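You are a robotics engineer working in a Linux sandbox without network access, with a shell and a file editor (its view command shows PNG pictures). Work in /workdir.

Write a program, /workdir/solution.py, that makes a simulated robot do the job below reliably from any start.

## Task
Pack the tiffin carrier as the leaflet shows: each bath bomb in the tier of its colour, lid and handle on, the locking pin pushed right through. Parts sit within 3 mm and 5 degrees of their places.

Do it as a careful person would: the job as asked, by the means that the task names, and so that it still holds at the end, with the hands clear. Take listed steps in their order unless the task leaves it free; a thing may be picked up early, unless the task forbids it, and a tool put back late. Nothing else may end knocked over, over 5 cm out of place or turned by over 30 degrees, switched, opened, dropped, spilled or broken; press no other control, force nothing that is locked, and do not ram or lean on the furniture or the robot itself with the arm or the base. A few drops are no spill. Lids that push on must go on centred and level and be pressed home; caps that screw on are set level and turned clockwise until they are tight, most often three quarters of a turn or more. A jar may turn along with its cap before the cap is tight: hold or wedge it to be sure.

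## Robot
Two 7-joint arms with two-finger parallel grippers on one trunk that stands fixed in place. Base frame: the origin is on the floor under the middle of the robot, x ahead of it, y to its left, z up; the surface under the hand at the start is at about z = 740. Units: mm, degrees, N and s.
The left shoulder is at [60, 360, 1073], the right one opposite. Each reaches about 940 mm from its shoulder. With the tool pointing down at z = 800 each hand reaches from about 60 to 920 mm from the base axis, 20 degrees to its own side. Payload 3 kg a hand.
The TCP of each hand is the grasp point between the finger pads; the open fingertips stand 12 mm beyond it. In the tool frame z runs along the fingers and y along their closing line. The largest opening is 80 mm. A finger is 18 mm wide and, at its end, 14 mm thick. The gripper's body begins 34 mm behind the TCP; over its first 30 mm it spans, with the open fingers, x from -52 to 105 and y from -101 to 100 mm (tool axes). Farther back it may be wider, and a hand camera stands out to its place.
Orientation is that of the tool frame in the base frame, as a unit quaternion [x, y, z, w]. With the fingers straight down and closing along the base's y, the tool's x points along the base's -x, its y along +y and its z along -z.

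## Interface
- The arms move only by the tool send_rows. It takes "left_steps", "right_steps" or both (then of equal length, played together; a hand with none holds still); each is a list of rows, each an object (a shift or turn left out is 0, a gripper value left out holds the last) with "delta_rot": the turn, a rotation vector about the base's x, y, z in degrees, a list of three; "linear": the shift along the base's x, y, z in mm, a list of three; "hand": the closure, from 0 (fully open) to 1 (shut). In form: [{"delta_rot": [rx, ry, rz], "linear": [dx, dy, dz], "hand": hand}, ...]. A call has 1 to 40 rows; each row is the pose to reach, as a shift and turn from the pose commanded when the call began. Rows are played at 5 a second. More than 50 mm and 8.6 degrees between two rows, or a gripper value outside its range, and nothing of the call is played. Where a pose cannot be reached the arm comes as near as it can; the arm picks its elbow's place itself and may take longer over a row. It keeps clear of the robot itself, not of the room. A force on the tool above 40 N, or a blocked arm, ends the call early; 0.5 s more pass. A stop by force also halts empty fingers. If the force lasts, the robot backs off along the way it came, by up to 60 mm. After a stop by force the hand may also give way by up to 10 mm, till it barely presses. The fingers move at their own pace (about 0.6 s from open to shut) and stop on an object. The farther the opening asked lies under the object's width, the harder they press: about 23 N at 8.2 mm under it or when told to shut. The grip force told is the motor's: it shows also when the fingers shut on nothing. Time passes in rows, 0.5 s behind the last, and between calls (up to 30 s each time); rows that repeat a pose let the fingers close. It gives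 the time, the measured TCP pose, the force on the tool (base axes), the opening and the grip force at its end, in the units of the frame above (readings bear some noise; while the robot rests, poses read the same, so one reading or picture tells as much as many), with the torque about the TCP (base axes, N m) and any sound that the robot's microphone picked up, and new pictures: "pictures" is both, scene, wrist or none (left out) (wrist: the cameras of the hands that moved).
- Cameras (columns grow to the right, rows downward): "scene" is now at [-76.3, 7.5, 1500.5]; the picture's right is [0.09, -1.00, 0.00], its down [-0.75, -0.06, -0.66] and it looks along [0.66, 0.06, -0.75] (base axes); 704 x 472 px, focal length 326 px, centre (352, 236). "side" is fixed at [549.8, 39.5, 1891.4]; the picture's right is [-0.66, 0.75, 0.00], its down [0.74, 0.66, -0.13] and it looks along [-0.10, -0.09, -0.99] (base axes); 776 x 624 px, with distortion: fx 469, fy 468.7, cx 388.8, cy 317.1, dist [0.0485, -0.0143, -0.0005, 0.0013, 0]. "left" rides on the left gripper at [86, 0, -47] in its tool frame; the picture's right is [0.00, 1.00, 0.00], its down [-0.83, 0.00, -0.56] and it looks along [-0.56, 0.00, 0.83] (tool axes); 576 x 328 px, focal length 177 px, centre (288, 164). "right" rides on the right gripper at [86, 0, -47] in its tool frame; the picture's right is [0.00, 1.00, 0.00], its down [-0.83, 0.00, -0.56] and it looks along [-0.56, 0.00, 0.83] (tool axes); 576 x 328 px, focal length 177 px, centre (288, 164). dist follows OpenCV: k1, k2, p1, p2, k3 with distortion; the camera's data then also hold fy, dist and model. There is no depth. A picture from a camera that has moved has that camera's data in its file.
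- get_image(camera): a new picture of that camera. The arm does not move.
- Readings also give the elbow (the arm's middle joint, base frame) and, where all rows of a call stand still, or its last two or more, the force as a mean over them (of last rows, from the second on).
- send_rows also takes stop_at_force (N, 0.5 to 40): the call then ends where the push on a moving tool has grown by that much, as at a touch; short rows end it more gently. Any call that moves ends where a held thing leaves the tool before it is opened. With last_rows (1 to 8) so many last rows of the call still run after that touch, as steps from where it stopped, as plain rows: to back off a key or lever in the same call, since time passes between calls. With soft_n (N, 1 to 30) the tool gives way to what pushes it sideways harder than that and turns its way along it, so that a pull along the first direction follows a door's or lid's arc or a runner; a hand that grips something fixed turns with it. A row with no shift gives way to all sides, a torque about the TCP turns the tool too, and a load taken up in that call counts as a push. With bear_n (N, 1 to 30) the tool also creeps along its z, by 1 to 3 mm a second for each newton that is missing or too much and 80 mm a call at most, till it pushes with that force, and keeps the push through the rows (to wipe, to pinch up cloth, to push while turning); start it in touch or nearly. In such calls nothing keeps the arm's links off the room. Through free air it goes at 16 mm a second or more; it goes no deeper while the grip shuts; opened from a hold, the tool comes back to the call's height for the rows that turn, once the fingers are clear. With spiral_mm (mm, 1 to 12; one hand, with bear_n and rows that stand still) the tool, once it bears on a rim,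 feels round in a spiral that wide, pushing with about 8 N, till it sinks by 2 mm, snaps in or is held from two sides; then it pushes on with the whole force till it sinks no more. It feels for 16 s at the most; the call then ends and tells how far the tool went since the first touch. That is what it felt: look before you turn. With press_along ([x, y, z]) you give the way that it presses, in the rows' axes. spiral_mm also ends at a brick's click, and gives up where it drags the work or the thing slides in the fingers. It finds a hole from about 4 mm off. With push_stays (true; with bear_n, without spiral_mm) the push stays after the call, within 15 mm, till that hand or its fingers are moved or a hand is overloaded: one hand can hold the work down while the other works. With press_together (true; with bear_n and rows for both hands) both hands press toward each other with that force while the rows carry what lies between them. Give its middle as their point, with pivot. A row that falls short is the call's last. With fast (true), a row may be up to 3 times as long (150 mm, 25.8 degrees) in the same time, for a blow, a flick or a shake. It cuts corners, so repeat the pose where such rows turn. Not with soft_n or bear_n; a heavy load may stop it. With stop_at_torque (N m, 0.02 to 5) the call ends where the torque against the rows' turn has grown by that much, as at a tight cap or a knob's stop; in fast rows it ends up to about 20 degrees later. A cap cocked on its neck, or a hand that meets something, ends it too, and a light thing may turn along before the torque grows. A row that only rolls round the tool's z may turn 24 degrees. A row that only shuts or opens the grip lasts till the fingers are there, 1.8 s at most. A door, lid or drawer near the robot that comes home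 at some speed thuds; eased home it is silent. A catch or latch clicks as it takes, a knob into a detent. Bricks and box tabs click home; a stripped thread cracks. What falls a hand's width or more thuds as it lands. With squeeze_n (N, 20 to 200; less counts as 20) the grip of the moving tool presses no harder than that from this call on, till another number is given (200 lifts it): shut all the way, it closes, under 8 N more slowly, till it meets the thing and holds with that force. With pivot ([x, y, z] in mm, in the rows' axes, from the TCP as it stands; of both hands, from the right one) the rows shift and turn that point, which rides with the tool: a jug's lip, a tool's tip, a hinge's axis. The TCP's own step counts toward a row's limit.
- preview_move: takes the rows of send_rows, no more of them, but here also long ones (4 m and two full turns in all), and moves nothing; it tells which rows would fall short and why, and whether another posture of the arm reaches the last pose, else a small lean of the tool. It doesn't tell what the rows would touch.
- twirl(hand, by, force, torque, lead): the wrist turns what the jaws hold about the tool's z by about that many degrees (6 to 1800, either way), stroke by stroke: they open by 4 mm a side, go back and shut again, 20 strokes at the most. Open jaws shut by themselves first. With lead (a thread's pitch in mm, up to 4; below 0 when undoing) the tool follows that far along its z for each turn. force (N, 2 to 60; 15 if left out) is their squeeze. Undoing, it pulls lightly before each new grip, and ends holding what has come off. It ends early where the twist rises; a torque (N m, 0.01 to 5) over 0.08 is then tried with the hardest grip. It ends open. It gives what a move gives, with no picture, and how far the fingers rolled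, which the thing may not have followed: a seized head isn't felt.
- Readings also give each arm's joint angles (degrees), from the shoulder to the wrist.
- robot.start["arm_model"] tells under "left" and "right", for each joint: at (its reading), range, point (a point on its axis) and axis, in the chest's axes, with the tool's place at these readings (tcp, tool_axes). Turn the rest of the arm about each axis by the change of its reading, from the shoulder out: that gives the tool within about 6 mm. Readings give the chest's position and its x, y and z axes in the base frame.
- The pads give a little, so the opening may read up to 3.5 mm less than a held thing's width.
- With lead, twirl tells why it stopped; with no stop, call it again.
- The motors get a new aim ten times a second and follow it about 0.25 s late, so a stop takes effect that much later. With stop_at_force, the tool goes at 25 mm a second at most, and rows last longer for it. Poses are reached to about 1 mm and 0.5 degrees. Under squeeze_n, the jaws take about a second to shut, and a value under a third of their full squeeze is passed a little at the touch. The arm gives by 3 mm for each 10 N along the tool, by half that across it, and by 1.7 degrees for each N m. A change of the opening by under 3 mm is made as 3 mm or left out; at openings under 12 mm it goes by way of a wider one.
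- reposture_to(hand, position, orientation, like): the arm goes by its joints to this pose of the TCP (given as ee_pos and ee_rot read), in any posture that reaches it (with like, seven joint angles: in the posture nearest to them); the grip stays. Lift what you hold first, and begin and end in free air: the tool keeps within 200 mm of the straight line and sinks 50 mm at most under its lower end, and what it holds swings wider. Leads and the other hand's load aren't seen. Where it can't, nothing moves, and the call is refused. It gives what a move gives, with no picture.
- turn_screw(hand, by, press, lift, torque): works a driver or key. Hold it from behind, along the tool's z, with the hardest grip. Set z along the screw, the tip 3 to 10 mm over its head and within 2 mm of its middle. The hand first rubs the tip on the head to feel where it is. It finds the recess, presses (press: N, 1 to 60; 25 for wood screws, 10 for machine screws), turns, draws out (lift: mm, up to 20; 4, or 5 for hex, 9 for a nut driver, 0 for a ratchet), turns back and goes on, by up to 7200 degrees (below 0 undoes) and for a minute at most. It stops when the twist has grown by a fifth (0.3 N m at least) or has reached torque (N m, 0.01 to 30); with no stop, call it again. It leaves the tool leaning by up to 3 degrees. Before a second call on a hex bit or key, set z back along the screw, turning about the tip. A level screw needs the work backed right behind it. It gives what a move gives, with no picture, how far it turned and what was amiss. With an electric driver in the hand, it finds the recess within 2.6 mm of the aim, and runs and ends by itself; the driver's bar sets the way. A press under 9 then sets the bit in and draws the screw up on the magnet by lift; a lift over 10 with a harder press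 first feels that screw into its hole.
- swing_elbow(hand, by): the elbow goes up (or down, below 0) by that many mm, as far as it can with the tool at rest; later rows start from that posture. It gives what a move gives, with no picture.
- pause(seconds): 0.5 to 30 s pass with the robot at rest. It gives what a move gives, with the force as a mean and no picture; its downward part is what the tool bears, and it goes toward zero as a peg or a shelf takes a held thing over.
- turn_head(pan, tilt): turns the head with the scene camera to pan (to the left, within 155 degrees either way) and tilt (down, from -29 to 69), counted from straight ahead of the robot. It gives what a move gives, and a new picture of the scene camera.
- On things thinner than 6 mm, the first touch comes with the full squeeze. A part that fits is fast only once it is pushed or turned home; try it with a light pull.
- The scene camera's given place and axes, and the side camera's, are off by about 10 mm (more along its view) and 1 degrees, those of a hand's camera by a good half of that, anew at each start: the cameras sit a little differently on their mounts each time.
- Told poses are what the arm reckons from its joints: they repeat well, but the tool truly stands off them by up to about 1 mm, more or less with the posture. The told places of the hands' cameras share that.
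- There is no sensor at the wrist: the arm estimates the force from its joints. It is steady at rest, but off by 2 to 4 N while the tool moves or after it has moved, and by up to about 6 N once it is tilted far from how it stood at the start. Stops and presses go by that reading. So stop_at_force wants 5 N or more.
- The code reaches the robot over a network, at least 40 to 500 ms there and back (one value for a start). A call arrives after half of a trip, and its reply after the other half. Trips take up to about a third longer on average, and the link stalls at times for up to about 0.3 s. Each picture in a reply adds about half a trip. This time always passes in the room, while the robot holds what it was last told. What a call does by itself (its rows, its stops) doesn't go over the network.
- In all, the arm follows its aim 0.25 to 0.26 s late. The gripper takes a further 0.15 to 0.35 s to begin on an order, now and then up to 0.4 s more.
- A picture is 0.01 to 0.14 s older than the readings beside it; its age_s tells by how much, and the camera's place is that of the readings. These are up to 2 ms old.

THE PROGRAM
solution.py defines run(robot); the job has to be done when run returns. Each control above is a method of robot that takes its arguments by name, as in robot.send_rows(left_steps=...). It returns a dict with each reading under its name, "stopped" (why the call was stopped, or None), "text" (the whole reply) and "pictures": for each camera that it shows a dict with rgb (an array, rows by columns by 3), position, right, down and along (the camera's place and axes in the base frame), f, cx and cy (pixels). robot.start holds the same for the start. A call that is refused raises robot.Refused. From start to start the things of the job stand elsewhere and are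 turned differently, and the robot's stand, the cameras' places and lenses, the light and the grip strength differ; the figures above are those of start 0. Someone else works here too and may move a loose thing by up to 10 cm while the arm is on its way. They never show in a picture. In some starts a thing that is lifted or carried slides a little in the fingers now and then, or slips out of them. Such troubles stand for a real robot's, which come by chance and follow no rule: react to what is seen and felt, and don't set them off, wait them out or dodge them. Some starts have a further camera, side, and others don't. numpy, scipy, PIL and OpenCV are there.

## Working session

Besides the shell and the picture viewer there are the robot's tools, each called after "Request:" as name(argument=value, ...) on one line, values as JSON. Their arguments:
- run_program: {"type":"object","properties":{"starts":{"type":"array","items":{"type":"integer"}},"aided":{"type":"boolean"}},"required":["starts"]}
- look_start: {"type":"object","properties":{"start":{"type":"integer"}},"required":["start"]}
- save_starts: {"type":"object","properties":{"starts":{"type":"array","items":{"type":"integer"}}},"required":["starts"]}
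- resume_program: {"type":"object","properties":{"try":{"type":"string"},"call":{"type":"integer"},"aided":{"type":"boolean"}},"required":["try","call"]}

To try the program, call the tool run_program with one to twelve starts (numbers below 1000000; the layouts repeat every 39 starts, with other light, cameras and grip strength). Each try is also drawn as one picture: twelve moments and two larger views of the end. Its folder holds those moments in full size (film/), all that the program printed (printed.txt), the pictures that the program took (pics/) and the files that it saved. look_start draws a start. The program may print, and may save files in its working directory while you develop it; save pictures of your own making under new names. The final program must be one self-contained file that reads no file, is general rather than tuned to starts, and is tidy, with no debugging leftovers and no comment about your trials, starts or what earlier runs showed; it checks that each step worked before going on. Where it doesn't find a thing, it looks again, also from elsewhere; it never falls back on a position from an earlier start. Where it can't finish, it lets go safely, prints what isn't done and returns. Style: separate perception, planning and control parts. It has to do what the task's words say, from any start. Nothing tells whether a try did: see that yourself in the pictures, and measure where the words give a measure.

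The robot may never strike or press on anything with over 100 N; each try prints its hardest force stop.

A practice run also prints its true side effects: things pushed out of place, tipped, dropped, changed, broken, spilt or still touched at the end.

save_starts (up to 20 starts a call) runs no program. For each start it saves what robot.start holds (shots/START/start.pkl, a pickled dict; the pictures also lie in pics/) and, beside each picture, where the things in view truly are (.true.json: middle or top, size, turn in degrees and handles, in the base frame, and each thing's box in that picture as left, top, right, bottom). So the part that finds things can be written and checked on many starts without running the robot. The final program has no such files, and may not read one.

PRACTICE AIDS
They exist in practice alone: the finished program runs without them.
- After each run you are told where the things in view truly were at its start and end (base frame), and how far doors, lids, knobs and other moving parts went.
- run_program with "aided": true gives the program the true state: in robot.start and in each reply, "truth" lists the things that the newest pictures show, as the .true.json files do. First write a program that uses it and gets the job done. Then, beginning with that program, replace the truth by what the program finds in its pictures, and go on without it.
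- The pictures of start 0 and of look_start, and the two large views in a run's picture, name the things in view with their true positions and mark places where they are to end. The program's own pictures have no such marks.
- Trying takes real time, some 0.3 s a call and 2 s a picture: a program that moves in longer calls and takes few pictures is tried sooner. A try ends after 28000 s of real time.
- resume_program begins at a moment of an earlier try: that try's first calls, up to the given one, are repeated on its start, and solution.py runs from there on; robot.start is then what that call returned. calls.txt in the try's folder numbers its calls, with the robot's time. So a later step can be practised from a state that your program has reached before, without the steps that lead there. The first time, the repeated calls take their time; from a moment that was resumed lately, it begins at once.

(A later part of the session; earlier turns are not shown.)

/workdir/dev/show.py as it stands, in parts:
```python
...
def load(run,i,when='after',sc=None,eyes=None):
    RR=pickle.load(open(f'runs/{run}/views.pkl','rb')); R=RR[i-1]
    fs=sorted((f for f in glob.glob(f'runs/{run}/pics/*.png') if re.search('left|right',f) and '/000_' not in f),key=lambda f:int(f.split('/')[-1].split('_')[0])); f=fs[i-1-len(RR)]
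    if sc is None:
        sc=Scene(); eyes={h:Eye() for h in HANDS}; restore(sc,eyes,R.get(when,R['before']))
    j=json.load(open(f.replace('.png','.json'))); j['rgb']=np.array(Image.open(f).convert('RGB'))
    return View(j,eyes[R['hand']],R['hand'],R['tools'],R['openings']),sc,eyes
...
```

```bash
cd /workdir && cat src/d_kinematics.py src/e_planning.py
```

```text
# ======================================================================================
# Planning
# ======================================================================================

class Kinematics:
    """One arm's geometry. Of the postures that reach a pose it takes the one with the least twist in the arm."""

    TWISTS = np.array([0, 0, 2, 0, 1, 0]) * 1e-3

    def __init__(self, model, chest):
        self.readings, self.ranges = np.array(model["at"]), np.array(model["range"])
        self.points, self.axes = carry(chest, model["point"]), unit(model["axis"]) @ chest[:3, :3].T
        self.tool = chest @ pose(model["tcp"], Rotation.from_matrix(np.transpose(model["tool_axes"])).as_matrix())
        # Short of the stops, of a stretched elbow and of a flipped wrist. Close to its shoulder the arm gains
        # a little beyond the elbow's stop by swinging the elbow out.
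        self.usable = np.clip(self.ranges + ((0, 0), (0, 0), (0, 0), (0, 5), (0, 0), (10, 0), (10, -10)),
                              np.array([-130, -80, -70, 38, -100, -90, -360])[:, None],
                              np.array([130, 85, 70, 180, 100, 150, 360])[:, None])

    def forward(self, joints):
        """For each row of joint angles: the tool's pose, and each joint's place and axis."""
        turn, offset = np.tile(np.eye(3), (len(joints), 1, 1)), np.zeros((len(joints), 3))
        points, axes = [], []
        for point, axis, change in zip(self.points, self.axes, (joints - self.readings).T):
            points.append(turn @ point + offset)
            axes.append(turn @ axis)
            turn = turn @ Rotation.from_rotvec(np.outer(change, axis), degrees=True).as_matrix()
            offset = points[-1] - turn @ point
        frames = np.tile(np.eye(4), (len(joints), 1, 1))
        frames[:, :3, :3], frames[:, :3, 3] = turn, offset
        return frames @ self.tool, np.stack(points, 1), np.stack(axes, 1)

    def solve(self, targets):
        """The joint angles for each tool pose, and the strain: 0 at ease, rising near a limit, infinite beyond."""
        targets = np.array(targets)
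        joints = np.tile([0.0, 15, 0, 105, 0, 60, 0], (len(targets), 1))
        joints[:, 0] = bearing((targets[:, :3, 3] - self.points[0]).T) * self.axes[0, 2]
        for _ in range(20):
            tools, points, axes = self.forward(joints)
            error = np.hstack([targets[:, :3, 3] - tools[:, :3, 3], 200 * (targets[:, :3, 2] - tools[:, :3, 2])])
            slopes = np.radians(np.dstack([np.cross(axes, tools[:, None, :3, 3] - points),
                                           200 * np.cross(axes, tools[:, None, :3, 2])]))[:, :6]
            stiffness = slopes @ slopes.transpose(0, 2, 1) + np.diag(self.TWISTS + 1e-3)
            step = np.linalg.solve(stiffness, slopes @ error[..., None] - (self.TWISTS * joints[:, :6])[..., None])[..., 0]
            joints[:, :6] += step / np.maximum(1, np.abs(step).max(1, keepdims=True) / 20)
        have, want = tools[:, :3, 0], targets[:, :3, 0]
        roll = np.degrees(np.arctan2((np.cross(have, want) * axes[:, 6]).sum(1), (have * want).sum(1)))
        joints[:, 6] = wrap(roll - self.ranges[6].mean()) + self.ranges[6].mean()
        margins = np.minimum(joints - self.usable[:, 0], self.usable[:, 1] - joints)
        strain = np.clip(1 - margins / (30, 25, 40, 22, 50, 20, 35), 0, 1) ** 2 @ (4, 4, 4, 12, 4, 4, 4)
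        return joints, np.where((norm(error, axis=1) < 1) & (margins > 0).all(1), strain, np.inf)

    def spheres(self, joints):
        """Balls around the links, as centres and radii. The first ones cover the column and the upper arm."""
        tools, points, _ = self.forward(np.atleast_2d(joints))
        shoulder, elbow, wrist = points[:, 0], points[:, 3], points[:, 4]
        centres = [shoulder - Z * drop for drop in (280, 190, 100)]
        centres += [shoulder + (elbow - shoulder) * t for t in (0, 0.33, 0.66, 1)]
        centres += [elbow + (wrist - elbow) * t for t in (0.2, 0.4, 0.6, 0.8, 1)]
        hand = [(0, 0, -255, 55), (0, 0, -195, 55), (0, 0, -130, 55), (0, -65, -130, 42), (0, 0, -65, 55),
                (0, 72, -65, 46), (0, -72, -65, 46), (88, 0, -66, 30), (0, 28, -10, 34), (0, -28, -10, 34)]
        centres += [tools[:, :3] @ (*ball[:3], 1) for ball in hand]
        return np.stack(centres, 1), np.array([85] * 7 + [72] * 5 + [ball[3] for ball in hand])


def leg(start, end, step=35.0, winding=0):
    """Poses along the straight way. It turns about the vertical the short way round, or with winding the long way."""
    *_, z, w = Rotation.from_matrix(end[:3, :3] @ start[:3, :3].T).as_quat()
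    yaw = wrap(np.degrees(2 * np.arctan2(z, w)))
    yaw -= 360 * winding * np.sign(yaw)
    lean, way = difference(spin(Z, -yaw) @ end, start)[3:], end[:3, 3] - start[:3, 3]
    count = int(max(norm(way) / step, (abs(yaw) + norm(lean)) / 8)) + 1
    return [pose(start[:3, 3] + way * t, (spin(Z, yaw * t) @ spin(lean, t) @ start)[:3, :3])
            for t in np.arange(1, count + 1) / count]



Step = namedtuple("Step", "part target ways free tolerance watched", defaults=(False,))
Step.__doc__ = """A part goes to its seat on a target (None: the table) along one of the ways, each a list of stops in the
target's frame. At the first stops it is still free, and is aligned within the tolerance; from there the target
guides it. A watched step needs the other hand's camera."""
LIFT = 35  # how far a part is first raised


def ways_along(part, *paths):
    return [[stop @ twin for stop in path] for path in paths for twin in part.twins]


def leaflet_steps(scene):
    """The job's steps in their order."""
    def stacking(part, level):
        # A part enters between the uprights from the side, with its lugs over their tops, and then goes down.
        seat, entry = FRAME_RIM - TIER_FOOT + level * (TIER_RIM - TIER_FOOT), UPRIGHT_TOP - LUG_BOTTOM + 5
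        sinking = [shift(z=height) for height in (entry, entry - 15, seat)]
        return Step(part, scene.frame, ways_along(part, *([shift(0, y, entry)] + sinking for y in (58, -58))), 2, 1.5)

    steps = []
    for level, (bomb, tier) in enumerate(zip(scene.bombs, scene.tiers)):
        lowering = [shift(z=height) for height in (TIER_RIM + 6, TIER_FLOOR + 1)]
        steps += [Step(bomb, tier, ways_along(bomb, lowering), 1, 1.2), stacking(tier, level)]
    capping = [shift(z=height) for height in (UPRIGHT_TOP + 12, UPRIGHT_TOP + 3, UPRIGHT_TOP - 8, UPRIGHT_HOLE - SOCKET_WINDOW)]
    depths = (-14, -3, 15, 2 * SOCKET_FACE - 4, SHAFT - 0.5)
    threading = [[end @ shift(depth - SHAFT - SOCKET_FACE, 0, SOCKET_WINDOW) for depth in depths] for end in TWOFOLD]
    return steps + [stacking(scene.lid, len(scene.tiers)),
                    Step(scene.handle, scene.frame, ways_along(scene.handle, capping), 2, 1.0),
                    Step(scene.pin, scene.handle, ways_along(scene.pin, *threading), 2, 0.8, True)]


def offset(part, placed, wanted):
    """How far a part is from a pose, in mm at its farthest corner."""
    return norm(carry(placed, part.corners) - carry(wanted, part.corners), axis=1).max()


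def seating(step):
    """How far a part that lies on its target is from its seat, in mm and degrees."""
    misses = np.array([difference(step.part.pose, way[-1]) for way in step.ways])
    if len(step.part.twins) > 2:  # a turn about its own axis makes no odds
        axis = difference(step.part.twins[1], step.part.twins[0])[3:]
        misses[:, 3:] = np.cross(misses[:, 3:], unit(axis))
    return min(norm(misses.reshape(-1, 2, 3), axis=2), key=sum)


def parking(hand):
    return from_above((400, 430 if hand == "left" else -430, 1330))


def survey_poses(hand):
    side = 1 if hand == "left" else -1
    spots = ((400, 330, 0), (520, 400, -70), (620, 200, -170), (540, 80, -90), (440, 40, 10), (520, 130, 80))
    return [from_above((x, side * y, TABLE + 320), side * yaw) for x, y, yaw in spots]


def facing(point, yaw, tilt, distance):
    """The tool's pose from which its camera looks at a point, along that bearing."""
    tool = from_above((0, 0, 0), yaw, tilt)
    return pose(point - carry(tool @ CAMERA, Z * distance)) @ tool


def other(hand):
    return HANDS[hand == "left"]


def backed_off(tool, distance=55):
    return tool @ shift(z=-distance)


class Room:
    """A snapshot of all that one arm has to keep clear of."""

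    def __init__(self, kinematics, points, other_arm):
        self.kinematics, self.points = kinematics, points
        centres, radii = other_arm
        self.other_centres, self.other_radii = centres.reshape(-1, 3), np.tile(radii, len(centres))
        self.tall_points = points[points[:, 2] > TABLE + 60][::3]
        self.ratings = {}

    def gap(self, solids, frames, enough=30.0, least=-np.inf):
        """The smallest distance to the table or a thing, up to enough. It ends early once that falls under least."""
        corners, result = np.vstack([solid.corners for solid in solids]), enough
        for frame in frames:
            outline = carry(frame, corners)
            result = min(result, outline[:, 2].min() - TABLE)
            near = ((self.points > outline.min(0) - enough) & (self.points < outline.max(0) + enough)).all(1)
            local = carry(inv(frame), self.points[near])
            for solid in solids:
                close = local[norm(local - solid.centre, axis=1) < solid.radius + result]
                result = solid.distance(close).min(initial=result)
            if result < least:
                break
        return result

    def link_gap(self, joints):
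        """The smallest distance of the links to the other arm and to tall things, and of the hand to its column."""
        centres, radii = self.kinematics.spheres(joints)
        to_other = norm(centres[:, 4:, None] - self.other_centres, axis=-1) - radii[4:, None] - self.other_radii
        to_column = norm(centres[:, 12:, None] - centres[:, None, :4], axis=-1) - radii[12:, None] - radii[:4]
        to_things = norm(centres[:, 9:12, None] - self.tall_points, axis=-1) - radii[9:12, None]
        return min(to_other.min(), to_column.min(), to_things.min(initial=np.inf))

    def crowding(self, tool, joints, opening):
        """A cost for how little room the hand and the arm have at a pose; infinite if they touch anything."""
        key = (tool.round(2) + 0.0).tobytes(), opening
        if key not in self.ratings:
            gaps = np.array([self.gap(fingers(opening), [tool]), self.gap(PALM, [tool]) - 3, self.link_gap(joints) - 5])
            self.ratings[key] = np.inf if gaps.min() <= 0 else np.clip(1 - gaps / (8, 20, 30), 0, 1) ** 2 @ (3, 5, 3)
        return self.ratings[key]

    def best(self, options):
        """Rates options of (handicap, tool poses, openings). Gives the cheapest one's index and its cost."""
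        joints, strains = self.kinematics.solve([tool for _, tools, _ in options for tool in tools])
        cuts = np.cumsum([len(tools) for _, tools, _ in options])[:-1]
        joints, strains = np.split(joints, cuts), np.split(strains, cuts)
        floors = [option[0] + strain.max() + strain.mean() + np.ptp(angles[:, 6]) / 180
                  for option, strain, angles in zip(options, strains, joints)]
        choice, cost = None, np.inf
        for index in np.argsort(floors):
            if floors[index] >= cost:
                break
            worst = 0.0
            for tool, angles, opening in zip(options[index][1], joints[index], options[index][2]):
                worst = max(worst, self.crowding(tool, angles, opening))
                if floors[index] + worst >= cost:
                    break
            else:
                choice, cost = index, floors[index] + worst
        return choice, cost

    def passable(self, poses, solids, margin):
        joints, strain = self.kinematics.solve(poses)
        return (np.isfinite(strain).all() and np.abs(np.diff(joints, axis=0)).max(initial=0) < 40
                and self.link_gap(joints) > 0 and self.gap(solids, poses, margin + 1, margin) >= margin)

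    def route(self, start, end, solids, margins=(30, 15, 5)):
        """Legs that lead straight up, across and straight down, as low as leaves a margin; None if there are none."""
        rises = sorted(itertools.product((0, 40, 90, 150, 220, 300), repeat=2), key=lambda pair: sum(pair) + max(pair))
        lowest = min(0.0, self.gap(solids, [start]) - 1, self.gap(solids, [end]) - 1)
        for margin, (up, down), winding in itertools.product(margins, rises, (0, 1)):
            top_start, top_end = shift(z=up) @ start, shift(z=down) @ end
            across = leg(top_start, top_end, winding=winding)
            if not self.passable([top_start] + across, solids, margin):
                continue
            rise, sink = leg(start, top_start) if up else [], leg(top_end, end) if down else []
            if all(self.passable(poses, solids, lowest) for poses in (rise[1:], sink) if poses):
                return [poses for poses in (rise, across, sink) if poses]
        return None


class Planner:
    """Chooses grasps, ways, viewpoints and routes from the robot's readings and the scene as it is believed to be."""

    def __init__(self, rig, scene):
        self.rig, self.scene = rig, scene
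        chest = pose(rig.reading["chest position"], np.transpose(rig.reading["chest axes"]))
        self.kinematics = {hand: Kinematics(rig.arm_model[hand], chest) for hand in HANDS}

    def posture(self, hand, tool):
        return self.kinematics[hand].solve([tool])[0][0]

    def room(self, hand, other_tools=None):
        """What the hand has to keep clear of, with the other hand where it is or at all of the given poses."""
        tools, mate = self.rig.tools, other(hand)
        clouds = [carry(thing.placed(tools), thing.cloud) for thing in self.scene.known() if thing.holder != hand]
        joints = self.rig.joints(mate) if other_tools is None else self.kinematics[mate].solve(other_tools)[0]
        return Room(self.kinematics[hand], np.vstack([np.zeros((0, 3))] + clouds), self.kinematics[mate].spheres(joints))

    def free_room(self, hand):
        return self.room(hand, [parking(other(hand))])

    def route(self, hand, end):
        solids, load = hand_solids(self.rig.openings[hand]), self.scene.held(hand)
        if load:
            solids = solids + [Solid("load", carry(load.pose, load.corners))]
        return self.room(hand).route(self.rig.tools[hand], end, solids)

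    def goal(self, step, stop):
        """Where the part is at a stop, in the base frame."""
        return stop if step.target is None else step.target.placed(self.rig.tools) @ stop

    def placing(self, step, way, grip, grasp):
        """The tool's poses and openings that take a part, held so, along a way and let go of it."""
        tools = [self.goal(step, stop) @ grip for stop in way]
        return tools + [tools[-1], backed_off(tools[-1])], [round(grasp.width)] * len(tools) + [round(grasp.width + grasp.release)] * 2

    def choose_grasp(self, step, placed, failed=()):
        """The hand and the grasp with which the part, lying so, is best taken for the step; None if there is none."""
        choice, least = None, np.inf
        for hand in HANDS:
            room, options, grasps = self.free_room(hand), [], []
            for grasp in step.part.grasps:
                tool = placed @ grasp.tool
                taking = [backed_off(tool), tool, shift(z=LIFT) @ tool]
                if tool[2, 2] < -0.4 and room.best([(0, taking, [grasp.opening] * 3)])[0] is not None:
                    handicap = grasp.cost + 5 * sum(tried is grasp for tried in failed)
                    for way in step.ways:
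                        tools, openings = self.placing(step, way, grasp.tool, grasp)
                        options.append((handicap, taking + tools, [grasp.opening] * 3 + openings))
                        grasps.append(grasp)
            index, cost = room.best(options) if options else (None, np.inf)
            if cost < least:
                choice, least = (hand, grasps[index]), cost
        return choice

    def choose_way(self, step, grasp):
        """The best way for the part as it now sits in the hand; None if there is none."""
        hand, options = step.part.holder, []
        for way in step.ways:
            tools, openings = self.placing(step, way, inv(step.part.pose), grasp)
            turn = norm(difference(tools[0], self.rig.tools[hand])[3:])
            options.append((turn / 180, tools, [max(0, opening - 5) for opening in openings]))
        index = self.free_room(hand).best(options)[0]
        return None if index is None else step.ways[index]

    def free_spots(self, part):
        """A few spots of the table with room for the part, those between the two arms first."""
        spots = np.mgrid[340:700:20, -300:301:20].reshape(2, -1).T
        taken = [carry(thing.placed(self.rig.tools), thing.cloud[::7])[:, :2]
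                 for thing in self.scene.known() if part not in thing.lineage]
        room = KDTree(np.vstack(taken)).query(spots)[0] - norm(part.corners[:, :2], axis=1).max()
        costs = np.where(room > 25, norm((spots - (480, 0)) / (2, 1), axis=1) - 3 * np.minimum(room, 70), np.inf)
        for _ in range(8):
            if np.isfinite(costs.min()):
                spot = spots[costs.argmin()]
                costs[norm(spots - spot, axis=1) < 70] = np.inf
                yield spot

    def lay_bys(self, step):
        """Yields steps that set the part down on the table where a hand can take it for the given step."""
        part = step.part
        for spot in self.free_spots(part):
            for yaw in range(0, 1 if part.twins is ROUND else 180 if part.twins is TWOFOLD else 360, 45):
                placed = shift(*spot, TABLE) @ spin(Z, yaw) @ part.stances[0]
                if self.choose_grasp(step, placed):
                    yield Step(part, None, ways_along(part, [shift(z=height) @ placed for height in (LIFT, 0)]), 1, 3)

    def viewpoint(self, hand, point, yaws, tilts, distances, other_tools):
        """The best pose to look at a point from, of all that combine the values given; earlier ones are preferred."""
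        choices = itertools.product(*map(enumerate, (yaws, tilts, distances)))
        options = [(i / 2 + j + 1.5 * k, [facing(point, yaw, tilt, distance)], [80])
                   for (i, yaw), (j, tilt), (k, distance) in choices]
        index = self.room(hand, other_tools).best(options)[0]
        return None if index is None else options[index][1][0]

    def close_ups(self, hand):
        """Yields poses for pictures from close by: of two plain parts, each from two sides."""
        scene, handy = self.scene, (500, 200 if hand == "left" else -200, TABLE)
        points = [carry(part.pose, Z * 20) for part in (*scene.tiers, scene.lid, scene.bombs[0]) if part.known]
        for point in sorted(points, key=lambda point: norm(point - handy))[:2]:
            for yaw in (-70, 70):
                yaws = [yaw + turn for turn in (0, 30, -30, 60, -60)]
                tool = self.viewpoint(hand, point, yaws, (0, 15), (125, 150, 200), [parking(other(hand))])
                if tool is not None:
                    yield tool

    def lookouts(self, point):
        """Yields hands and poses from which to seek a thing: around the point if there is one, then over all the table."""
        if point is not None:
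            hands = HANDS if point[1] > 0 else HANDS[::-1]
            for hand, yaw in itertools.product(hands, (0, 100, -100)):
                tool = self.viewpoint(hand, point, (yaw, yaw + 30, yaw - 30), (0,), (300, 380), [parking(other(hand))])
                if tool is not None:
                    yield hand, tool
        for hand in HANDS:
            for tool in survey_poses(hand):
                yield hand, tool
```

```bash
cd /workdir && cat src/f_control.py src/g_job.py; cat dev/tail.py dev/build.py dev/lg.sh
```

```text
# ======================================================================================
# Control
# ======================================================================================

class Trouble(Exception):
    """A step didn't go as planned."""


class Rig:
    """The robot's arms, grippers and hand cameras."""

    def __init__(self, robot):
        self.robot, self.reading, self.arm_model = robot, robot.start, robot.start["arm_model"]
        self.aims = self.tools  # the commanded poses, from which rows are counted
        self.eyes = {hand: Eye() for hand in HANDS}

    @property
    def tools(self):
        return {hand: pose(self.reading[f"{hand}_ee_pos"], Rotation.from_quat(self.reading[f"{hand}_ee_rot"]).as_matrix())
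                for hand in HANDS}

    @property
    def openings(self):
        return {hand: self.reading[f"{hand}_grip_width"] for hand in HANDS}

    def joints(self, hand):
        return np.array(self.reading[f"{hand}_joint angles"])

    def miss(self, hand, target):
        """How far the tool is from a pose, in mm and in degrees."""
        return norm(difference(target, self.tools[hand]).reshape(2, 3), axis=1)

    def view(self, hand):
        picture = self.robot.get_image(camera=hand)["pictures"][hand]
        return View(picture, self.eyes[hand], hand, self.tools, self.openings)

    def follow(self, hand, poses, **options):
        """Plays the poses. Gives False if the move was stopped."""
        for first in range(0, len(poses), 20):
            chunk = poses[first:first + 20]
            steps = [difference(target, self.aims[hand]) for target in chunk + chunk[-1:]]
            rows = [{"linear": step[:3].tolist(), "delta_rot": step[3:].tolist()} for step in steps]
            self.reading = self.robot.send_rows(**{f"{hand}_steps": rows}, **options)
            if self.reading["stopped"]:
                self.aims[hand] = self.tools[hand]
                return False
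            self.aims[hand] = chunk[-1]
        return True

    def slide(self, hand, target, guard=None):
        """Goes straight to a pose; with a guard slowly, and no farther than to a touch of that force."""
        options = {} if guard is None else {"stop_at_force": guard}
        step = 20 if guard is None else max(5, self.miss(hand, target)[0] / 19)
        return self.follow(hand, leg(self.aims[hand], target, step), **options)

    def trim(self, hand, target, tolerance=(0.8, 0.5)):
        """In free air, takes out what is left between the tool and a pose close by."""
        for _ in range(3):
            if (self.miss(hand, target) <= tolerance).all():
                break
            self.aims[hand] = self.tools[hand]
            self.slide(hand, target)

    def travel(self, hand, legs):
        for poses in legs:
            if not self.follow(hand, poses):
                raise Trouble(f"the {hand} arm was stopped on its way: {self.reading['stopped']}")
            if (self.miss(hand, poses[-1]) > (8, 3)).any():
                raise Trouble(f"the {hand} arm fell short")
        self.trim(hand, legs[-1][-1])

    def grip(self, hand, opening):
        """Drives the fingers to an opening, or against what is between them. Gives the opening reached."""
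        self.reading = self.robot.send_rows(**{f"{hand}_steps": [{"hand": 1 - opening / 80}] * 7})
        return self.openings[hand]

    def release(self, hand, widening):
        """Opens the fingers by so much. If they stall, they are shut and opened anew."""
        width = self.openings[hand]
        for extra in (0, 0, 0.5, 1, 4):
            if self.grip(hand, width + widening + extra) > width + 0.65 * widening:
                return
            self.grip(hand, 0)
        raise Trouble(f"the {hand} hand doesn't open")

    def reposture(self, hand, joints):
        """Brings the arm into the posture nearest to these joint angles, and the tool back to where it is."""
        tool = self.tools[hand]
        try:
            self.reading = self.robot.reposture_to(hand=hand, position=tool[:3, 3].tolist(), like=joints.tolist(),
                                                   orientation=Rotation.from_matrix(tool[:3, :3]).as_quat().tolist())
        except self.robot.Refused:
            return
        self.aims[hand] = self.tools[hand]


# ======================================================================================
# The job
# ======================================================================================

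GUARD = 8.0  # the force at which a move near other things ends
SEATED = (2.3, 3.5)  # mm and degrees


class Packer:
    """Works through the steps, and decides each move from what was last seen and felt."""

    def __init__(self, robot):
        self.rig, self.scene = Rig(robot), Scene()
        self.planner, self.steps = Planner(self.rig, self.scene), leaflet_steps(self.scene)
        self.grasp = None  # by which the part in hand was taken
        self.failed_grasps = []
        self.astray = {}  # things that aren't where they were, each with the point around which to seek it

    # ---- Moving about

    def go(self, hand, tool):
        legs = self.planner.route(hand, tool)
        if legs is None:
            raise Trouble(f"the {hand} hand has no free way")
        try:
            self.rig.travel(hand, legs)
        finally:
            if self.scene.held(hand):
                self.check_hold(self.scene.held(hand))

    def park(self, hand):
        if self.rig.miss(hand, parking(hand))[0] > 10:
            self.go(hand, parking(hand))
            posture = self.planner.posture(hand, parking(hand))
            if not self.scene.held(hand) and np.abs(posture - self.rig.joints(hand)).max() > 35:
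                self.rig.reposture(hand, posture)

    def visit(self, hand, tool):
        self.park(other(hand))
        self.go(hand, tool)

    def placed(self, thing):
        return thing.placed(self.rig.tools)

    # ---- Looking

    def survey(self):
        """Looks over the table with both hands, finds all things and learns how the cameras sit."""
        scene, views = self.scene, []
        for hand in HANDS:
            self.park(hand)
        for hand, tool in self.planner.lookouts(None):
            self.visit(hand, tool)
            views.append(self.rig.view(hand))
        plain = [part for part in (*scene.tiers, *scene.bombs, scene.lid) if scene.find(views, part, least=0.15)]
        scene.fit(views, plain, (6, 4, 2.5, 2), calibrate=True)
        for thing in scene.things:
            if not scene.find(views, thing) and thing in scene.parts:
                self.astray[thing] = self.placed(thing)[:3, 3] if thing.known else None
        for hand in reversed(HANDS):
            for tool in self.planner.close_ups(hand):
                self.visit(hand, tool)
                views.append(self.rig.view(hand))
        scene.fit(views, [part for part in scene.parts if part not in self.astray], (4, 2.5, 1.5), calibrate=True)

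    def seek(self, thing):
        """Looks for a thing from one place after another, till two pictures agree on it."""
        around, views = self.astray[thing], []
        for hand, tool in self.planner.lookouts(around):
            self.visit(hand, tool)
            views.append(self.rig.view(hand))
            if len(views) > 1 and self.scene.find(views[-6:], thing, around if len(views) < 5 else None):
                del self.astray[thing]
                return
        raise Trouble(f"the {thing} is nowhere to be seen")

    def lose(self, thing):
        """Notes that a thing has to be sought on the table."""
        self.astray[thing] = np.r_[self.placed(thing)[:2, 3], TABLE]
        thing.put(self.placed(thing), None, self.rig.tools)
        raise Trouble(f"the {thing} isn't where it was")

    def check_hold(self, part):
        if abs(self.rig.openings[part.parent] - self.grasp.width) > max(2.5, 0.4 * self.grasp.width):
            self.lose(part)

    def measure(self, views, things):
        """Measures the things, and makes sure that their neighbours are still in place."""
        scene = self.scene
        for thing in scene.track(views, things):
            if thing.parent in HANDS:
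                if not scene.find_in_hand(views, thing):
                    raise Trouble(f"the {thing} can't be made out in the hand")
            elif thing.parent is not None or not scene.find(views[-1:], thing, self.placed(thing)[:3, 3]):
                self.lose(thing)
        for thing in scene.parts:
            if thing.known and thing.parent is None and thing not in things and thing not in self.astray:
                share, length = scene.support(views[-1:], thing, 3)
                if length > 40 and share < SEEN / 2:
                    self.lose(thing)

    # ---- Taking and placing

    def pick(self, step):
        part, rig = step.part, self.rig
        plans = (self.planner.choose_grasp(aim, self.placed(part), self.failed_grasps)
                 for aim in itertools.chain([step], self.planner.lay_bys(step)))
        hand, grasp = next(filter(None, plans), (None, None))
        if hand is None:
            raise Trouble(f"no hand can take the {part}")
        planned = self.placed(part)
        rig.grip(hand, grasp.opening)
        self.visit(hand, backed_off(planned @ grasp.tool))
        views = []
        for distance in (25, 0, 0):
            views.append(rig.view(hand))
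            self.measure(views[-1:], [part])
            if offset(part, self.placed(part), planned) > (8 if distance else 3):
                rig.slide(hand, backed_off(planned @ grasp.tool))
                raise Trouble(f"the {part} has moved")
            self.scene.fit(views, [part], (2,))
            planned = self.placed(part)
            target = backed_off(planned @ grasp.tool, distance)
            if rig.miss(hand, target)[0] > 1 and not rig.slide(hand, target, GUARD):
                self.failed_grasps.append(grasp)
                rig.slide(hand, backed_off(target))
                raise Trouble(f"the hand met something on its way to the {part}")
        if abs(rig.grip(hand, 0) - grasp.width) > 2.5:
            self.failed_grasps.append(grasp)
            rig.grip(hand, grasp.opening)
            rig.slide(hand, backed_off(target))
            raise Trouble(f"the fingers missed the {part}")
        self.grasp, part.parent = grasp, hand
        part.pose = part.gripped = inv(grasp.tool)
        rig.slide(hand, shift(z=LIFT) @ target)
        self.check_hold(part)
        self.measure([rig.view(hand)], [part])

    def astray_from(self, step, stop, hands):
        """Measures the held part and its target in the same pictures. Gives how far the part is from a stop."""
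        self.check_hold(step.part)
        self.measure([self.rig.view(hand) for hand in hands], [thing for thing in step[:2] if thing])
        return offset(step.part, self.placed(step.part), self.planner.goal(step, stop))

    def align(self, step, stop, hands):
        part, rig = step.part, self.rig
        for leeway in (1, 1, 1.2, 1.5, 2, 2):
            if self.astray_from(step, stop, hands) < step.tolerance * leeway:
                return
            rig.aims[part.parent] = rig.tools[part.parent]
            if not rig.slide(part.parent, self.planner.goal(step, stop) @ inv(part.pose), GUARD):
                break
        raise Trouble(f"the {part} can't be aligned")

    def post_watcher(self, step, way):
        """Puts the other hand where its camera sees the way from the side."""
        hand, watcher = step.part.parent, other(step.part.parent)
        tools = self.planner.placing(step, way, inv(step.part.pose), self.grasp)[0]
        seat = self.planner.goal(step, way[-1])
        yaws = [bearing(seat[:, 0]) + side * angle for angle in (75, 60, 90, 45) for side in (1, -1)]
        tool = self.planner.viewpoint(watcher, seat[:3, 3], yaws, (35, 25, 15), (170, 200, 240, 300), tools)
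        if tool is None:
            return [hand]
        self.rig.grip(watcher, 80)
        self.go(watcher, tool)
        return [hand, watcher]

    def insert(self, step, way, hands):
        """Takes the held part along its way. If it catches on something, it is taken back to the first stop."""
        part, hand, rig, passed = step.part, step.part.parent, self.rig, []
        try:
            for index, stop in enumerate(way):
                goal = self.planner.goal(step, stop)
                if index:
                    passed.append(rig.aims[hand])
                    guided = goal @ inv(self.planner.goal(step, way[index - 1])) @ rig.aims[hand]
                    rig.slide(hand, goal @ inv(part.pose) if index < step.free else guided, GUARD)
                if index < step.free:
                    self.align(step, stop, hands)
                elif self.astray_from(step, stop, hands) > 4:
                    raise Trouble(f"the {part} is caught")
        except Trouble:
            for tool in passed[::-1] if part.parent == hand else ():
                rig.slide(hand, tool, 2 * GUARD)
            raise

    def place(self, step, way):
        part, hand, rig = step.part, step.part.parent, self.rig
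        self.visit(hand, self.planner.goal(step, way[0]) @ inv(part.pose))
        hands = self.post_watcher(step, way) if step.watched else [hand]
        self.insert(step, way, hands)
        rig.release(hand, self.grasp.release)
        tool, placed = rig.tools[hand], self.placed(part)
        if step.target in self.scene.tiers:  # there is so little room that the bomb or the tier may come along
            rig.slide(hand, backed_off(tool, 10))
            if rig.grip(hand, 40) > 44:
                raise Trouble(f"the {part} stayed in the fingers")
        part.put(placed, step.target, rig.tools)
        rig.slide(hand, backed_off(tool))
        self.measure([rig.view(hand) for hand in hands], [thing for thing in step[:2] if thing])

    def deliver(self, step):
        """Takes the held part to its seat, or else to where it can be taken anew."""
        for aim in itertools.chain([step], self.planner.lay_bys(step)):
            way = self.planner.choose_way(aim, self.grasp)
            if way:
                return self.place(aim, way)
        raise Trouble(f"the {step.part} can't be put anywhere")

    # ---- The whole

    @staticmethod
    def done(step):
        return step.part.parent is step.target and (seating(step) < SEATED).all()

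    def advance(self, step):
        if self.astray:
            self.seek(next(iter(self.astray)))
        elif step.part.parent in HANDS:
            self.deliver(step)
        else:
            self.pick(step)

    def work(self):
        self.survey()
        for step in self.steps:
            for _ in range(8):
                if self.done(step):
                    break
                try:
                    self.advance(step)
                except Trouble as trouble:
                    pass
            else:
                raise Trouble("gave up")
        for hand in HANDS:
            self.park(hand)


def run(robot):
    Packer(robot).work()


# ---------------- development instrumentation ----------------
import time as _time, traceback as _tb, pickle as _pk, base64 as _b64, functools as _ft
np.set_printoptions(suppress=True, linewidth=200, precision=1)
_LOG = open("log.txt", "w"); _N = {"calls": 0, "pics": 0}; _P = []; _VIEWS = []
def _log(*a): print(f"[{_N['calls']}]", *a, file=_LOG, flush=True)
class _Count:
    def __init__(s, r): s._r = r; s.start = r.start; s.Refused = r.Refused
    def __getattr__(s, n):
        f = getattr(s._r, n)
        def g(**k):
            _N["calls"] += 1; out = f(**k)
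            if n == "get_image": _N["pics"] += 1
            if out.get("stopped"): _log("  STOPPED", n, out["stopped"][:90])
            if out.get("truth"): _N["truth"] = out["truth"]
            m = [l for l in out.get("text", "").splitlines() if "sound" in l.lower() or "heard" in l.lower()]
            if m: _log("  SOUND", m)
            return out
        return g
def _wrap(cls, name, before=None, after=None):
    f = getattr(cls, name)
    @_ft.wraps(f)
    def g(self, *a, **k):
        if before: before(self, *a, **k)
        t = _time.process_time(); r = f(self, *a, **k)
        if after: after(self, r, _time.process_time() - t, *a, **k)
        return r
    setattr(cls, name, g)
def _rel(t):
    p = _P[0]
    if t.parent in HANDS: return f"{t}@{t.parent} slip {difference(t.pose @ p.grasp.tool, np.eye(4))}"
    return f"{t}@{t.parent} {t.pose[:3,3]} yaw {bearing(t.pose[:,0]):.1f} tilt {angle_between(t.pose[:3,2],Z):.1f}"
def _state(p):
    return dict(things={t.name: (str(t.parent), t.pose) for t in p.scene.things}, eyes={h: (e.correction, e.table_hues) for h, e in p.rig.eyes.items()},
                grasp=p.grasp and tuple(p.grasp), model=p.rig.arm_model, calls=_N["calls"], chest=(p.rig.reading["chest position"], p.rig.reading["chest axes"]))
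def _save(p): _pk.dump(_state(p), open(f"state{_N['calls']}.pkl", "wb"))
def _restore(p, st):
    by = {t.name: t for t in p.scene.things}; by.update({"None": None, "left": "left", "right": "right"})
    for n, (par, po) in st["things"].items(): by[n].parent, by[n].pose, by[n].gripped = by[par], po, po
    for h, (c, hu) in st["eyes"].items(): p.rig.eyes[h].correction, p.rig.eyes[h].table_hues = c, hu
    p.grasp = st["grasp"] and Grasp(*st["grasp"]); _N["calls"] = st["calls"]
def _view_after(s, v, t, hand):
    v.index = _N["pics"]; _VIEWS.append(dict(index=v.index, hand=hand, tools=v.tools, openings=v.openings, calls=_N["calls"], before=_state(_P[0])))
def _measure_after(s, r, t, views, things):
    _log("    pic", [v.index for v in views], f"{t:.1f}s", " | ".join(f"{_rel(x)} sup %.2f/%d" % s.scene.support(views, x) for x in things))
    for v in views: _VIEWS[v.index - 1]["after"] = _state(s)
def _slide_after(s, r, t, hand, target, guard=None):
    if guard: _log("    slide", r, "miss", difference(target, s.tools[hand]), "F", np.array(s.reading[hand + "_contact_force"]))
_wrap(Rig, "view", after=_view_after)
_wrap(Rig, "slide", after=_slide_after)
_wrap(Rig, "grip", after=lambda s, r, t, h, o: _log("    grip", h, round(o, 1), "->", r, s.reading[h + "_grasp_force"]))
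_wrap(Rig, "reposture", after=lambda s, r, t, h, j: _log("    reposture", h, s.joints(h)))
_wrap(Packer, "measure", after=_measure_after)
_wrap(Packer, "go", after=lambda s, r, t, h, tool: _log("  go", h, tool[:3, 3].round(), f"{t:.1f}s", s.rig.miss(h, tool), s.rig.joints(h).round().astype(int), "dq", np.abs(s.rig.joints(h) - s.planner.posture(h, tool)).max().round()))
_wrap(Packer, "advance", before=lambda s, st: (_save(s), _log("ADVANCE", st.part, st.part.parent, list(s.astray))), after=lambda s, r, t, st: _log(f"  cpu {t:.0f}s", seating(st) if st.part.parent is st.target else ""))
_wrap(Packer, "align", before=lambda s, st, stop, *a: _log("  align", stop[:3, 3]), after=lambda s, r, t, st, stop, *a: _log("    left", difference(s.planner.goal(st, stop), s.placed(st.part))))
_wrap(Packer, "lose", before=lambda s, t: _log("  LOSE", t))
_wrap(Scene, "find_in_hand", after=lambda s, r, t, v, p: _log("    FIND_IN_HAND", p, r))
_wrap(Packer, "survey", after=lambda s, r, t: _log(f"survey {t:.0f}s", *[difference(e.correction, np.eye(4)) for e in s.rig.eyes.values()], *["\n   " + _rel(x) for x in s.scene.known()]))
_init = Trouble.__init__
def _ti(s, *a): _init(s, *a); _log("  TROUBLE", *a); _N.setdefault("troubles", []).append(f"{_N['calls']}:{a[0]}")
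Trouble.__init__ = _ti
def run(robot):
    st = _pk.loads(_b64.b64decode(RESUME)) if RESUME else None
    r = _Count(robot)
    if st: r.start = dict(robot.start, arm_model=st["model"])
    if st and "left_ee_pos" not in r.start: r.start.update(robot.pause(seconds=0.5))
    p = Packer(r); _P.append(p)
    if st: _restore(p, st); p.survey = lambda: None
    try: (experiment if "experiment" in globals() else Packer.work)(p)
    except Exception: _log(*[l for l in _tb.format_exc().splitlines() if 'File' in l][-4:]); print("EXC", _tb.format_exc().splitlines()[-1][:150])
    _pk.dump(_VIEWS, open("views.pkl", "wb")); _save(p)
    print("calls", _N["calls"], "pics", _N["pics"], "troubles", _N.get("troubles", [])[:8])
import sys,glob,base64,pickle
# build.py final | dev [state.pkl] [experiment.py]
s="".join(open(f).read() for f in sorted(glob.glob('/workdir/src/[a-z]_*.py')))
if sys.argv[1]=='dev':
    r=''
    for a in sys.argv[2:]:
        if a.endswith('.pkl'): r=base64.b64encode(open(a,'rb').read()).decode()
    s+=f"\nRESUME={r!r}\n"+open('/workdir/dev/tail.py').read()
    for a in sys.argv[2:]:
        if a.endswith('.py'): s+=open(a).read()
compile(s,'solution.py','exec'); open('/workdir/solution.py','w').write(s); print(len(s.splitlines()),'lines')
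#!/bin/bash
# lg.sh run from to : compact log
awk -v a=$2 -v b=$3 '{n=$1; gsub(/[][]/,"",n); if (n+0>=a && n+0<=b) print}' runs/$1/log.txt | sed -E 's/  +/ /g; s/bath //g; s/\[ /[/g; s/ \]/]/g; s/ [0-9.]+s / /; s/@None//g; s/ tilt 0.0//g; s/-0\. /0 /g; s/0\. /0 /g' | grep -v "${4:-slide True}" | cut -c1-${5:-190}
```

```bash
cd /workdir && sed -n 140,170p runs/020_start0/calls.txt | cut -c1-220; echo; sed -n 146,165p runs/018_start0/calls.txt | cut -c1-220; dev/lg.sh 020_start0 149 166; dev/lg.sh 018_start0 140 170; ls runs/020_start0 runs/020_start0/film
```

```text
140 235.1 s send_rows
141 235.3 s get_image
142 236.6 s send_rows
143 236.8 s get_image
144 238.2 s send_rows
145 239.4 s send_rows
146 239.6 s get_image
147 242.1 s send_rows
148 243.6 s send_rows
149 243.7 s get_image
150 248.9 s send_rows
151 250.3 s send_rows
152 253.2 s send_rows
153 253.5 s get_image
154 256.1 s send_rows
155 256.2 s get_image
156 258.5 s send_rows
157 258.7 s get_image
158 261.4 s send_rows
159 262.6 s send_rows
160 262.8 s get_image
161 264.6 s send_rows
162 268.1 s send_rows
163 269.4 s send_rows
164 269.6 s get_image
165 272.3 s send_rows
166 272.5 s get_image
167 274.8 s send_rows
168 275.9 s send_rows
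169 278.3 s send_rows
170 279.8 s send_rows

146 244.7 s get_image
147 247.2 s send_rows
148 248.7 s send_rows
149 248.9 s get_image
150 253.2 s send_rows
151 255.4 s send_rows
152 258.1 s send_rows
153 259.4 s send_rows
154 260.5 s send_rows
155 261.5 s send_rows
156 261.7 s get_image
157 264.1 s send_rows
158 264.3 s get_image
159 266.6 s send_rows
160 266.7 s get_image
161 269.4 s send_rows
162 271.0 s send_rows
[149] ADVANCE yellow bomb None []
[150] grip left 62 -> 62.4 0.2
[152] go left [453. -192. 820.] [0.4 0.5] [44 42 12 96 -12 43 -80] dq 12.0
[153] pic [1] yellow bomb [453.5 -192.9 740.] yaw -120.3 sup 0.88/63
[155] pic [2] yellow bomb [453.6 -192.3 740.] yaw -120.2 sup 0.87/73
[157] pic [3] yellow bomb [453.7 -192.6 740.] yaw -119.8 sup 0.74/83
[158] grip left 0 -> 47.8 23.1
[160] pic [4] yellow bomb@left slip [-0.3 0.2 0 -0.8 0.6 0.] sup 0.83/61
[160] cpu 
[160] ADVANCE yellow bomb left []
[163] go left [526. 249. 809.] [0.6 0.3] [12 19 2 140 -1 22 -106] dq 1.0
[163] align [0 0 44.]
[164] pic [5] yellow bomb@left slip [-0.3 0.2 0 -0.8 0.6 0.] sup 0.83/24 | yellow tier [525.8 248.7 740.] yaw 79.7 sup 0.85/91
[164] left [-0.5 0.3 -0.1 0 0.2 -0.]
[166] pic [6] yellow bomb@left slip [-0.3 0.2 0 -0.8 0.6 0.] sup 0.00/0 | yellow tier [526. 248.6 740.] yaw 79.6 sup 0.65/126
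[141] pic [33] green tier@left slip [-0.6 0.8 2.7 0 -0.5 0.4] sup 0.68/90 | frame [646.3 47.2 740.] yaw -91.0 sup 0.65/125
[143] pic [34] green tier@left slip [-0.6 0.7 2.7 0.4 -0.6 0.5] sup 0.74/83 | frame [646.5 47.5 740.] yaw -90.2 sup 0.66/124
[144] left [-0.2 -0.4 -0.1 0.4 0 -0.3]
[146] pic [35] green tier@left slip [-0.6 0.4 2.7 -0.1 -0.4 0.6] sup 0.76/93 | frame [646. 47.7 740.] yaw -89.8 sup 0.63/126
[147] grip left 12.5 -> 12.4 0.2
[149] pic [36] green tier@frame [0.3 0.9 5.7] yaw 179.5 tilt 0.6 sup 0.87/87 | frame [644.9 48.1 740.] yaw -90.4 sup 0.80/241
[149] cpu [0.9 0.7]
[149] ADVANCE yellow bomb None []
[150] grip left 62 -> 62.1 0.0
[155] go left [453. -192. 822.] [0.3 0.3] [44 42 12 96 -11 43 -80] dq 12.0
[156] pic [37] yellow bomb [453.6 -192.8 740.] yaw -120.8 sup 0.88/62
[158] pic [38] yellow bomb [453.2 -192.5 740.] yaw -120.0 sup 0.84/72
[160] pic [39] yellow bomb [453.4 -192.4 740.] yaw -118.2 sup 0.85/82
[161] grip left 0 -> 47.8 23.1
[162] STOPPED send_rows stopped in row 3 (left hand): the held thing left the tool; the commanded pose is now the 
[162] LOSE yellow bomb
[162] TROUBLE the yellow bomb isn't where it was
[162] File "solution.py", line 1353, in pick File "solution.py", line 1302, in check_hold File "solution.py", line 1465, in g File "solution.py", line 1298, in lose
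runs/020_start0:
calls.txt
film
film.png
log.txt
pics
printed.txt
solution.py
state149.pkl
state160.pkl
state171.pkl
state181.pkl
state200.pkl
state218.pkl
state235.pkl
state254.pkl
state259.pkl
state279.pkl
state280.pkl
views.pkl

runs/020_start0/film:
00_135s.png
01_150s.png
02_167s.png
03_188s.png
04_213s.png
05_237s.png
06_280s.png
07_312s.png
08_348s.png
09_389s.png
10_436s.png
11_463s.png
```

```bash
cd /workdir && cat dev/common.py dev/show.py | head -120; cat runs/020_start0/printed.txt | head; python - <<'E'
import pickle,numpy as np
np.set_printoptions(suppress=True,precision=1,linewidth=200)
v=pickle.load(open('runs/018_start0/views.pkl','rb'))
for x in v[-6:]:
    print(x['index'],x['calls'],x['hand'],x['tools']['left'][:3,3],x['tools']['left'][:3,0],x['tools']['left'][:3,2],x['openings'])
v=pickle.load(open('runs/020_start0/views.pkl','rb'))
for x in v[:7]:
    print(x['index'],x['calls'],x['hand'],x['tools']['left'][:3,3],x['tools']['left'][:3,0],x['tools']['left'][:3,2],x['openings'])
E
```

```text
import sys,glob,json,pickle,time,os,re
os.environ.setdefault('OMP_NUM_THREADS','1'); os.environ.setdefault('OPENBLAS_NUM_THREADS','1')
for f in sorted(glob.glob('/workdir/src/[a-f]_*.py')): exec(compile(open(f).read(),f,'exec'))
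from PIL import Image, ImageDraw
cv2.setNumThreads(1)
np.set_printoptions(suppress=True,linewidth=200,precision=2)
MOUNT0=pose((85.8,0,-47.7),np.array([[0,1,0],[-0.8263,0,-0.5632],[-0.5632,0,0.8263]]).T)
def LV(f,eyes,opening=80):
    j=json.load(open(f.replace('.png','.json'))); j['rgb']=np.array(Image.open(f).convert('RGB')); h='left' if 'left' in f else 'right'
    v=View(j,eyes[h],h,{},{h:opening}); v.tools[h]=v.told@inv(MOUNT0); v.name=f; return v
def truth(s):
    T={}
    for f in glob.glob(f'/workdir/shots/{s%39}/pics/*.true.json'):
        for t in json.load(open(f))['things']: T[t['name'].replace('tiffin ','')]=t
    return T
def summary(thing,placed):
    c=carry(placed,(thing.corners.min(0)+thing.corners.max(0))/2); return c,bearing(placed[:,0]),angle_between(placed[:3,2],Z)
def overlay(v,scene,things,sc=3,pad=12,gain=1.4,full=False):
    cs=[Contour(v,t,scene.known()) for t in things if t.known]; cs=[c for c in cs if len(c)]
    im=cv2.resize(np.clip(v.rgb*gain,0,255).astype(np.uint8),None,fx=sc,fy=sc,interpolation=cv2.INTER_CUBIC); A=[]
    for c in cs:
        px=v.project(carry(v.place(c.thing),c.local)); o,w=c.measure(2); A.append(px)
        for p,oo,ww in zip(px,o,w): cv2.circle(im,tuple(((p+.5)*sc-.5).round().astype(int)),1 if sc>1.6 else 0,(0,255,255) if ww>.25 and abs(oo)<1.3 else (255,0,0),-1)
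    if A and not full:
        A=np.vstack(A); a=np.maximum((A.min(0)-pad)*sc,0).astype(int); b=((A.max(0)+pad)*sc).astype(int); im=im[a[1]:b[1],a[0]:b[0]]
    return Image.fromarray(im).rotate(180)
def sheet(ims,cols,out='/workdir/dev/m0.png'):
    rows=[ims[i:i+cols] for i in range(0,len(ims),cols)]
    W=Image.new('RGB',(max(sum(i.width+4 for i in r) for r in rows),sum(max(i.height for i in r)+4 for r in rows))); y=0
    for r in rows:
        x=0
        for i in r: W.paste(i,(x,y)); x+=i.width+4
        y+=max(i.height for i in r)+4
    W.save(out)
# show.py run index[:thing,thing] ... [opts sc=2 cols=3 when=after full=1 raw=1]
exec(open('/workdir/dev/common.py').read())
def restore(sc,eyes,st):
    by={t.name:t for t in sc.things}; by.update({'None':None,'left':'left','right':'right'})
    for n,(par,po) in st['things'].items(): by[n].parent,by[n].pose,by[n].gripped=by[par],po,po
    for h,(c,hu) in st['eyes'].items(): eyes[h].correction,eyes[h].table_hues=c,hu
    return by
def load(run,i,when='after',sc=None,eyes=None):
    RR=pickle.load(open(f'runs/{run}/views.pkl','rb')); R=RR[i-1]
    fs=sorted((f for f in glob.glob(f'runs/{run}/pics/*.png') if re.search('left|right',f) and '/000_' not in f),key=lambda f:int(f.split('/')[-1].split('_')[0])); f=fs[i-1-len(RR)]
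    if sc is None:
        sc=Scene(); eyes={h:Eye() for h in HANDS}; restore(sc,eyes,R.get(when,R['before']))
    j=json.load(open(f.replace('.png','.json'))); j['rgb']=np.array(Image.open(f).convert('RGB'))
    return View(j,eyes[R['hand']],R['hand'],R['tools'],R['openings']),sc,eyes
def named(sc,n): return [t for t in sc.things if all(w in t.name for w in n.split('_'))][0]
if __name__=='__main__' and 'show' in sys.argv[0]:
    o=dict(a.split('=') for a in sys.argv[2:] if '=' in a); ims=[]
    for a in sys.argv[2:]:
        if '=' in a: continue
        i,*n=a.split(':'); v,sc,_=load(sys.argv[1],int(i),o.get('when','after'))
        th=[named(sc,x) for x in n[0].split(',')] if n else sc.known()
        if 'raw' in o: th=[]
        im=overlay(v,sc,th,sc=float(o.get('sc',2)),full=not n or 'full' in o,gain=float(o.get('gain',1.3)))
        if 'box' in o: im=im.crop([float(x)*float(o.get('sc',2)) for x in o['box'].split(',')])
        ImageDraw.Draw(im).text((2,2),i,fill=(255,255,0)); ims.append(im)
    sheet(ims,int(o.get('cols',3)))
EXC Refused: row 1 steps farther than a row can; nothing moved
calls 280 pics 43 troubles ['197:the yellow tier is caught', '215:the yellow tier is caught', "232:the frame isn't where it was", "259:the yellow tier can't be made out in the hand", "278:the frame isn't where it was"]
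34 143 left [603.3  48.3 798.5] [0. 1. 0.] [ 0.  0. -1.] {'left': 3.5, 'right': 79.9}
35 146 left [603.6  48.7 791.8] [-0.  1.  0.] [ 0.  0. -1.] {'left': 3.5, 'right': 79.9}
36 149 left [603.4  49.5 847. ] [-0.  1.  0.] [ 0.  0. -1.] {'left': 12.4, 'right': 79.9}
37 156 left [ 452.2 -192.3  822.1] [ 0.8  0.6 -0. ] [-0.  0. -1.] {'left': 62.1, 'right': 79.9}
38 158 left [ 453.2 -192.4  792.1] [0.8 0.6 0. ] [ 0. -0. -1.] {'left': 62.1, 'right': 79.9}
39 160 left [ 452.9 -192.6  767.3] [0.8 0.6 0. ] [ 0. -0. -1.] {'left': 62.1, 'right': 79.9}
1 153 left [ 452.5 -191.8  819.5] [0.8 0.6 0. ] [ 0.  0. -1.] {'left': 62.4, 'right': 79.9}
2 155 left [ 454.  -192.9  789.6] [0.8 0.6 0. ] [ 0.  0. -1.] {'left': 62.4, 'right': 79.9}
3 157 left [ 453.9 -192.7  764.9] [0.8 0.6 0. ] [ 0.  0. -1.] {'left': 62.4, 'right': 79.9}
4 160 left [ 454.3 -192.6  799.3] [ 0.7  0.7 -0. ] [ 0. -0. -1.] {'left': 47.8, 'right': 79.9}
5 164 left [526.2 248.8 808.6] [ 0.5  0.9 -0. ] [-0. -0. -1.] {'left': 47.8, 'right': 79.9}
6 166 left [526.2 248.6 772.4] [ 0.5  0.9 -0. ] [-0. -0. -1.] {'left': 47.8, 'right': 79.9}
7 171 left [527.  248.1 827.7] [ 0.5  0.9 -0. ] [-0. -0. -1.] {'left': 39.7, 'right': 79.9}
```

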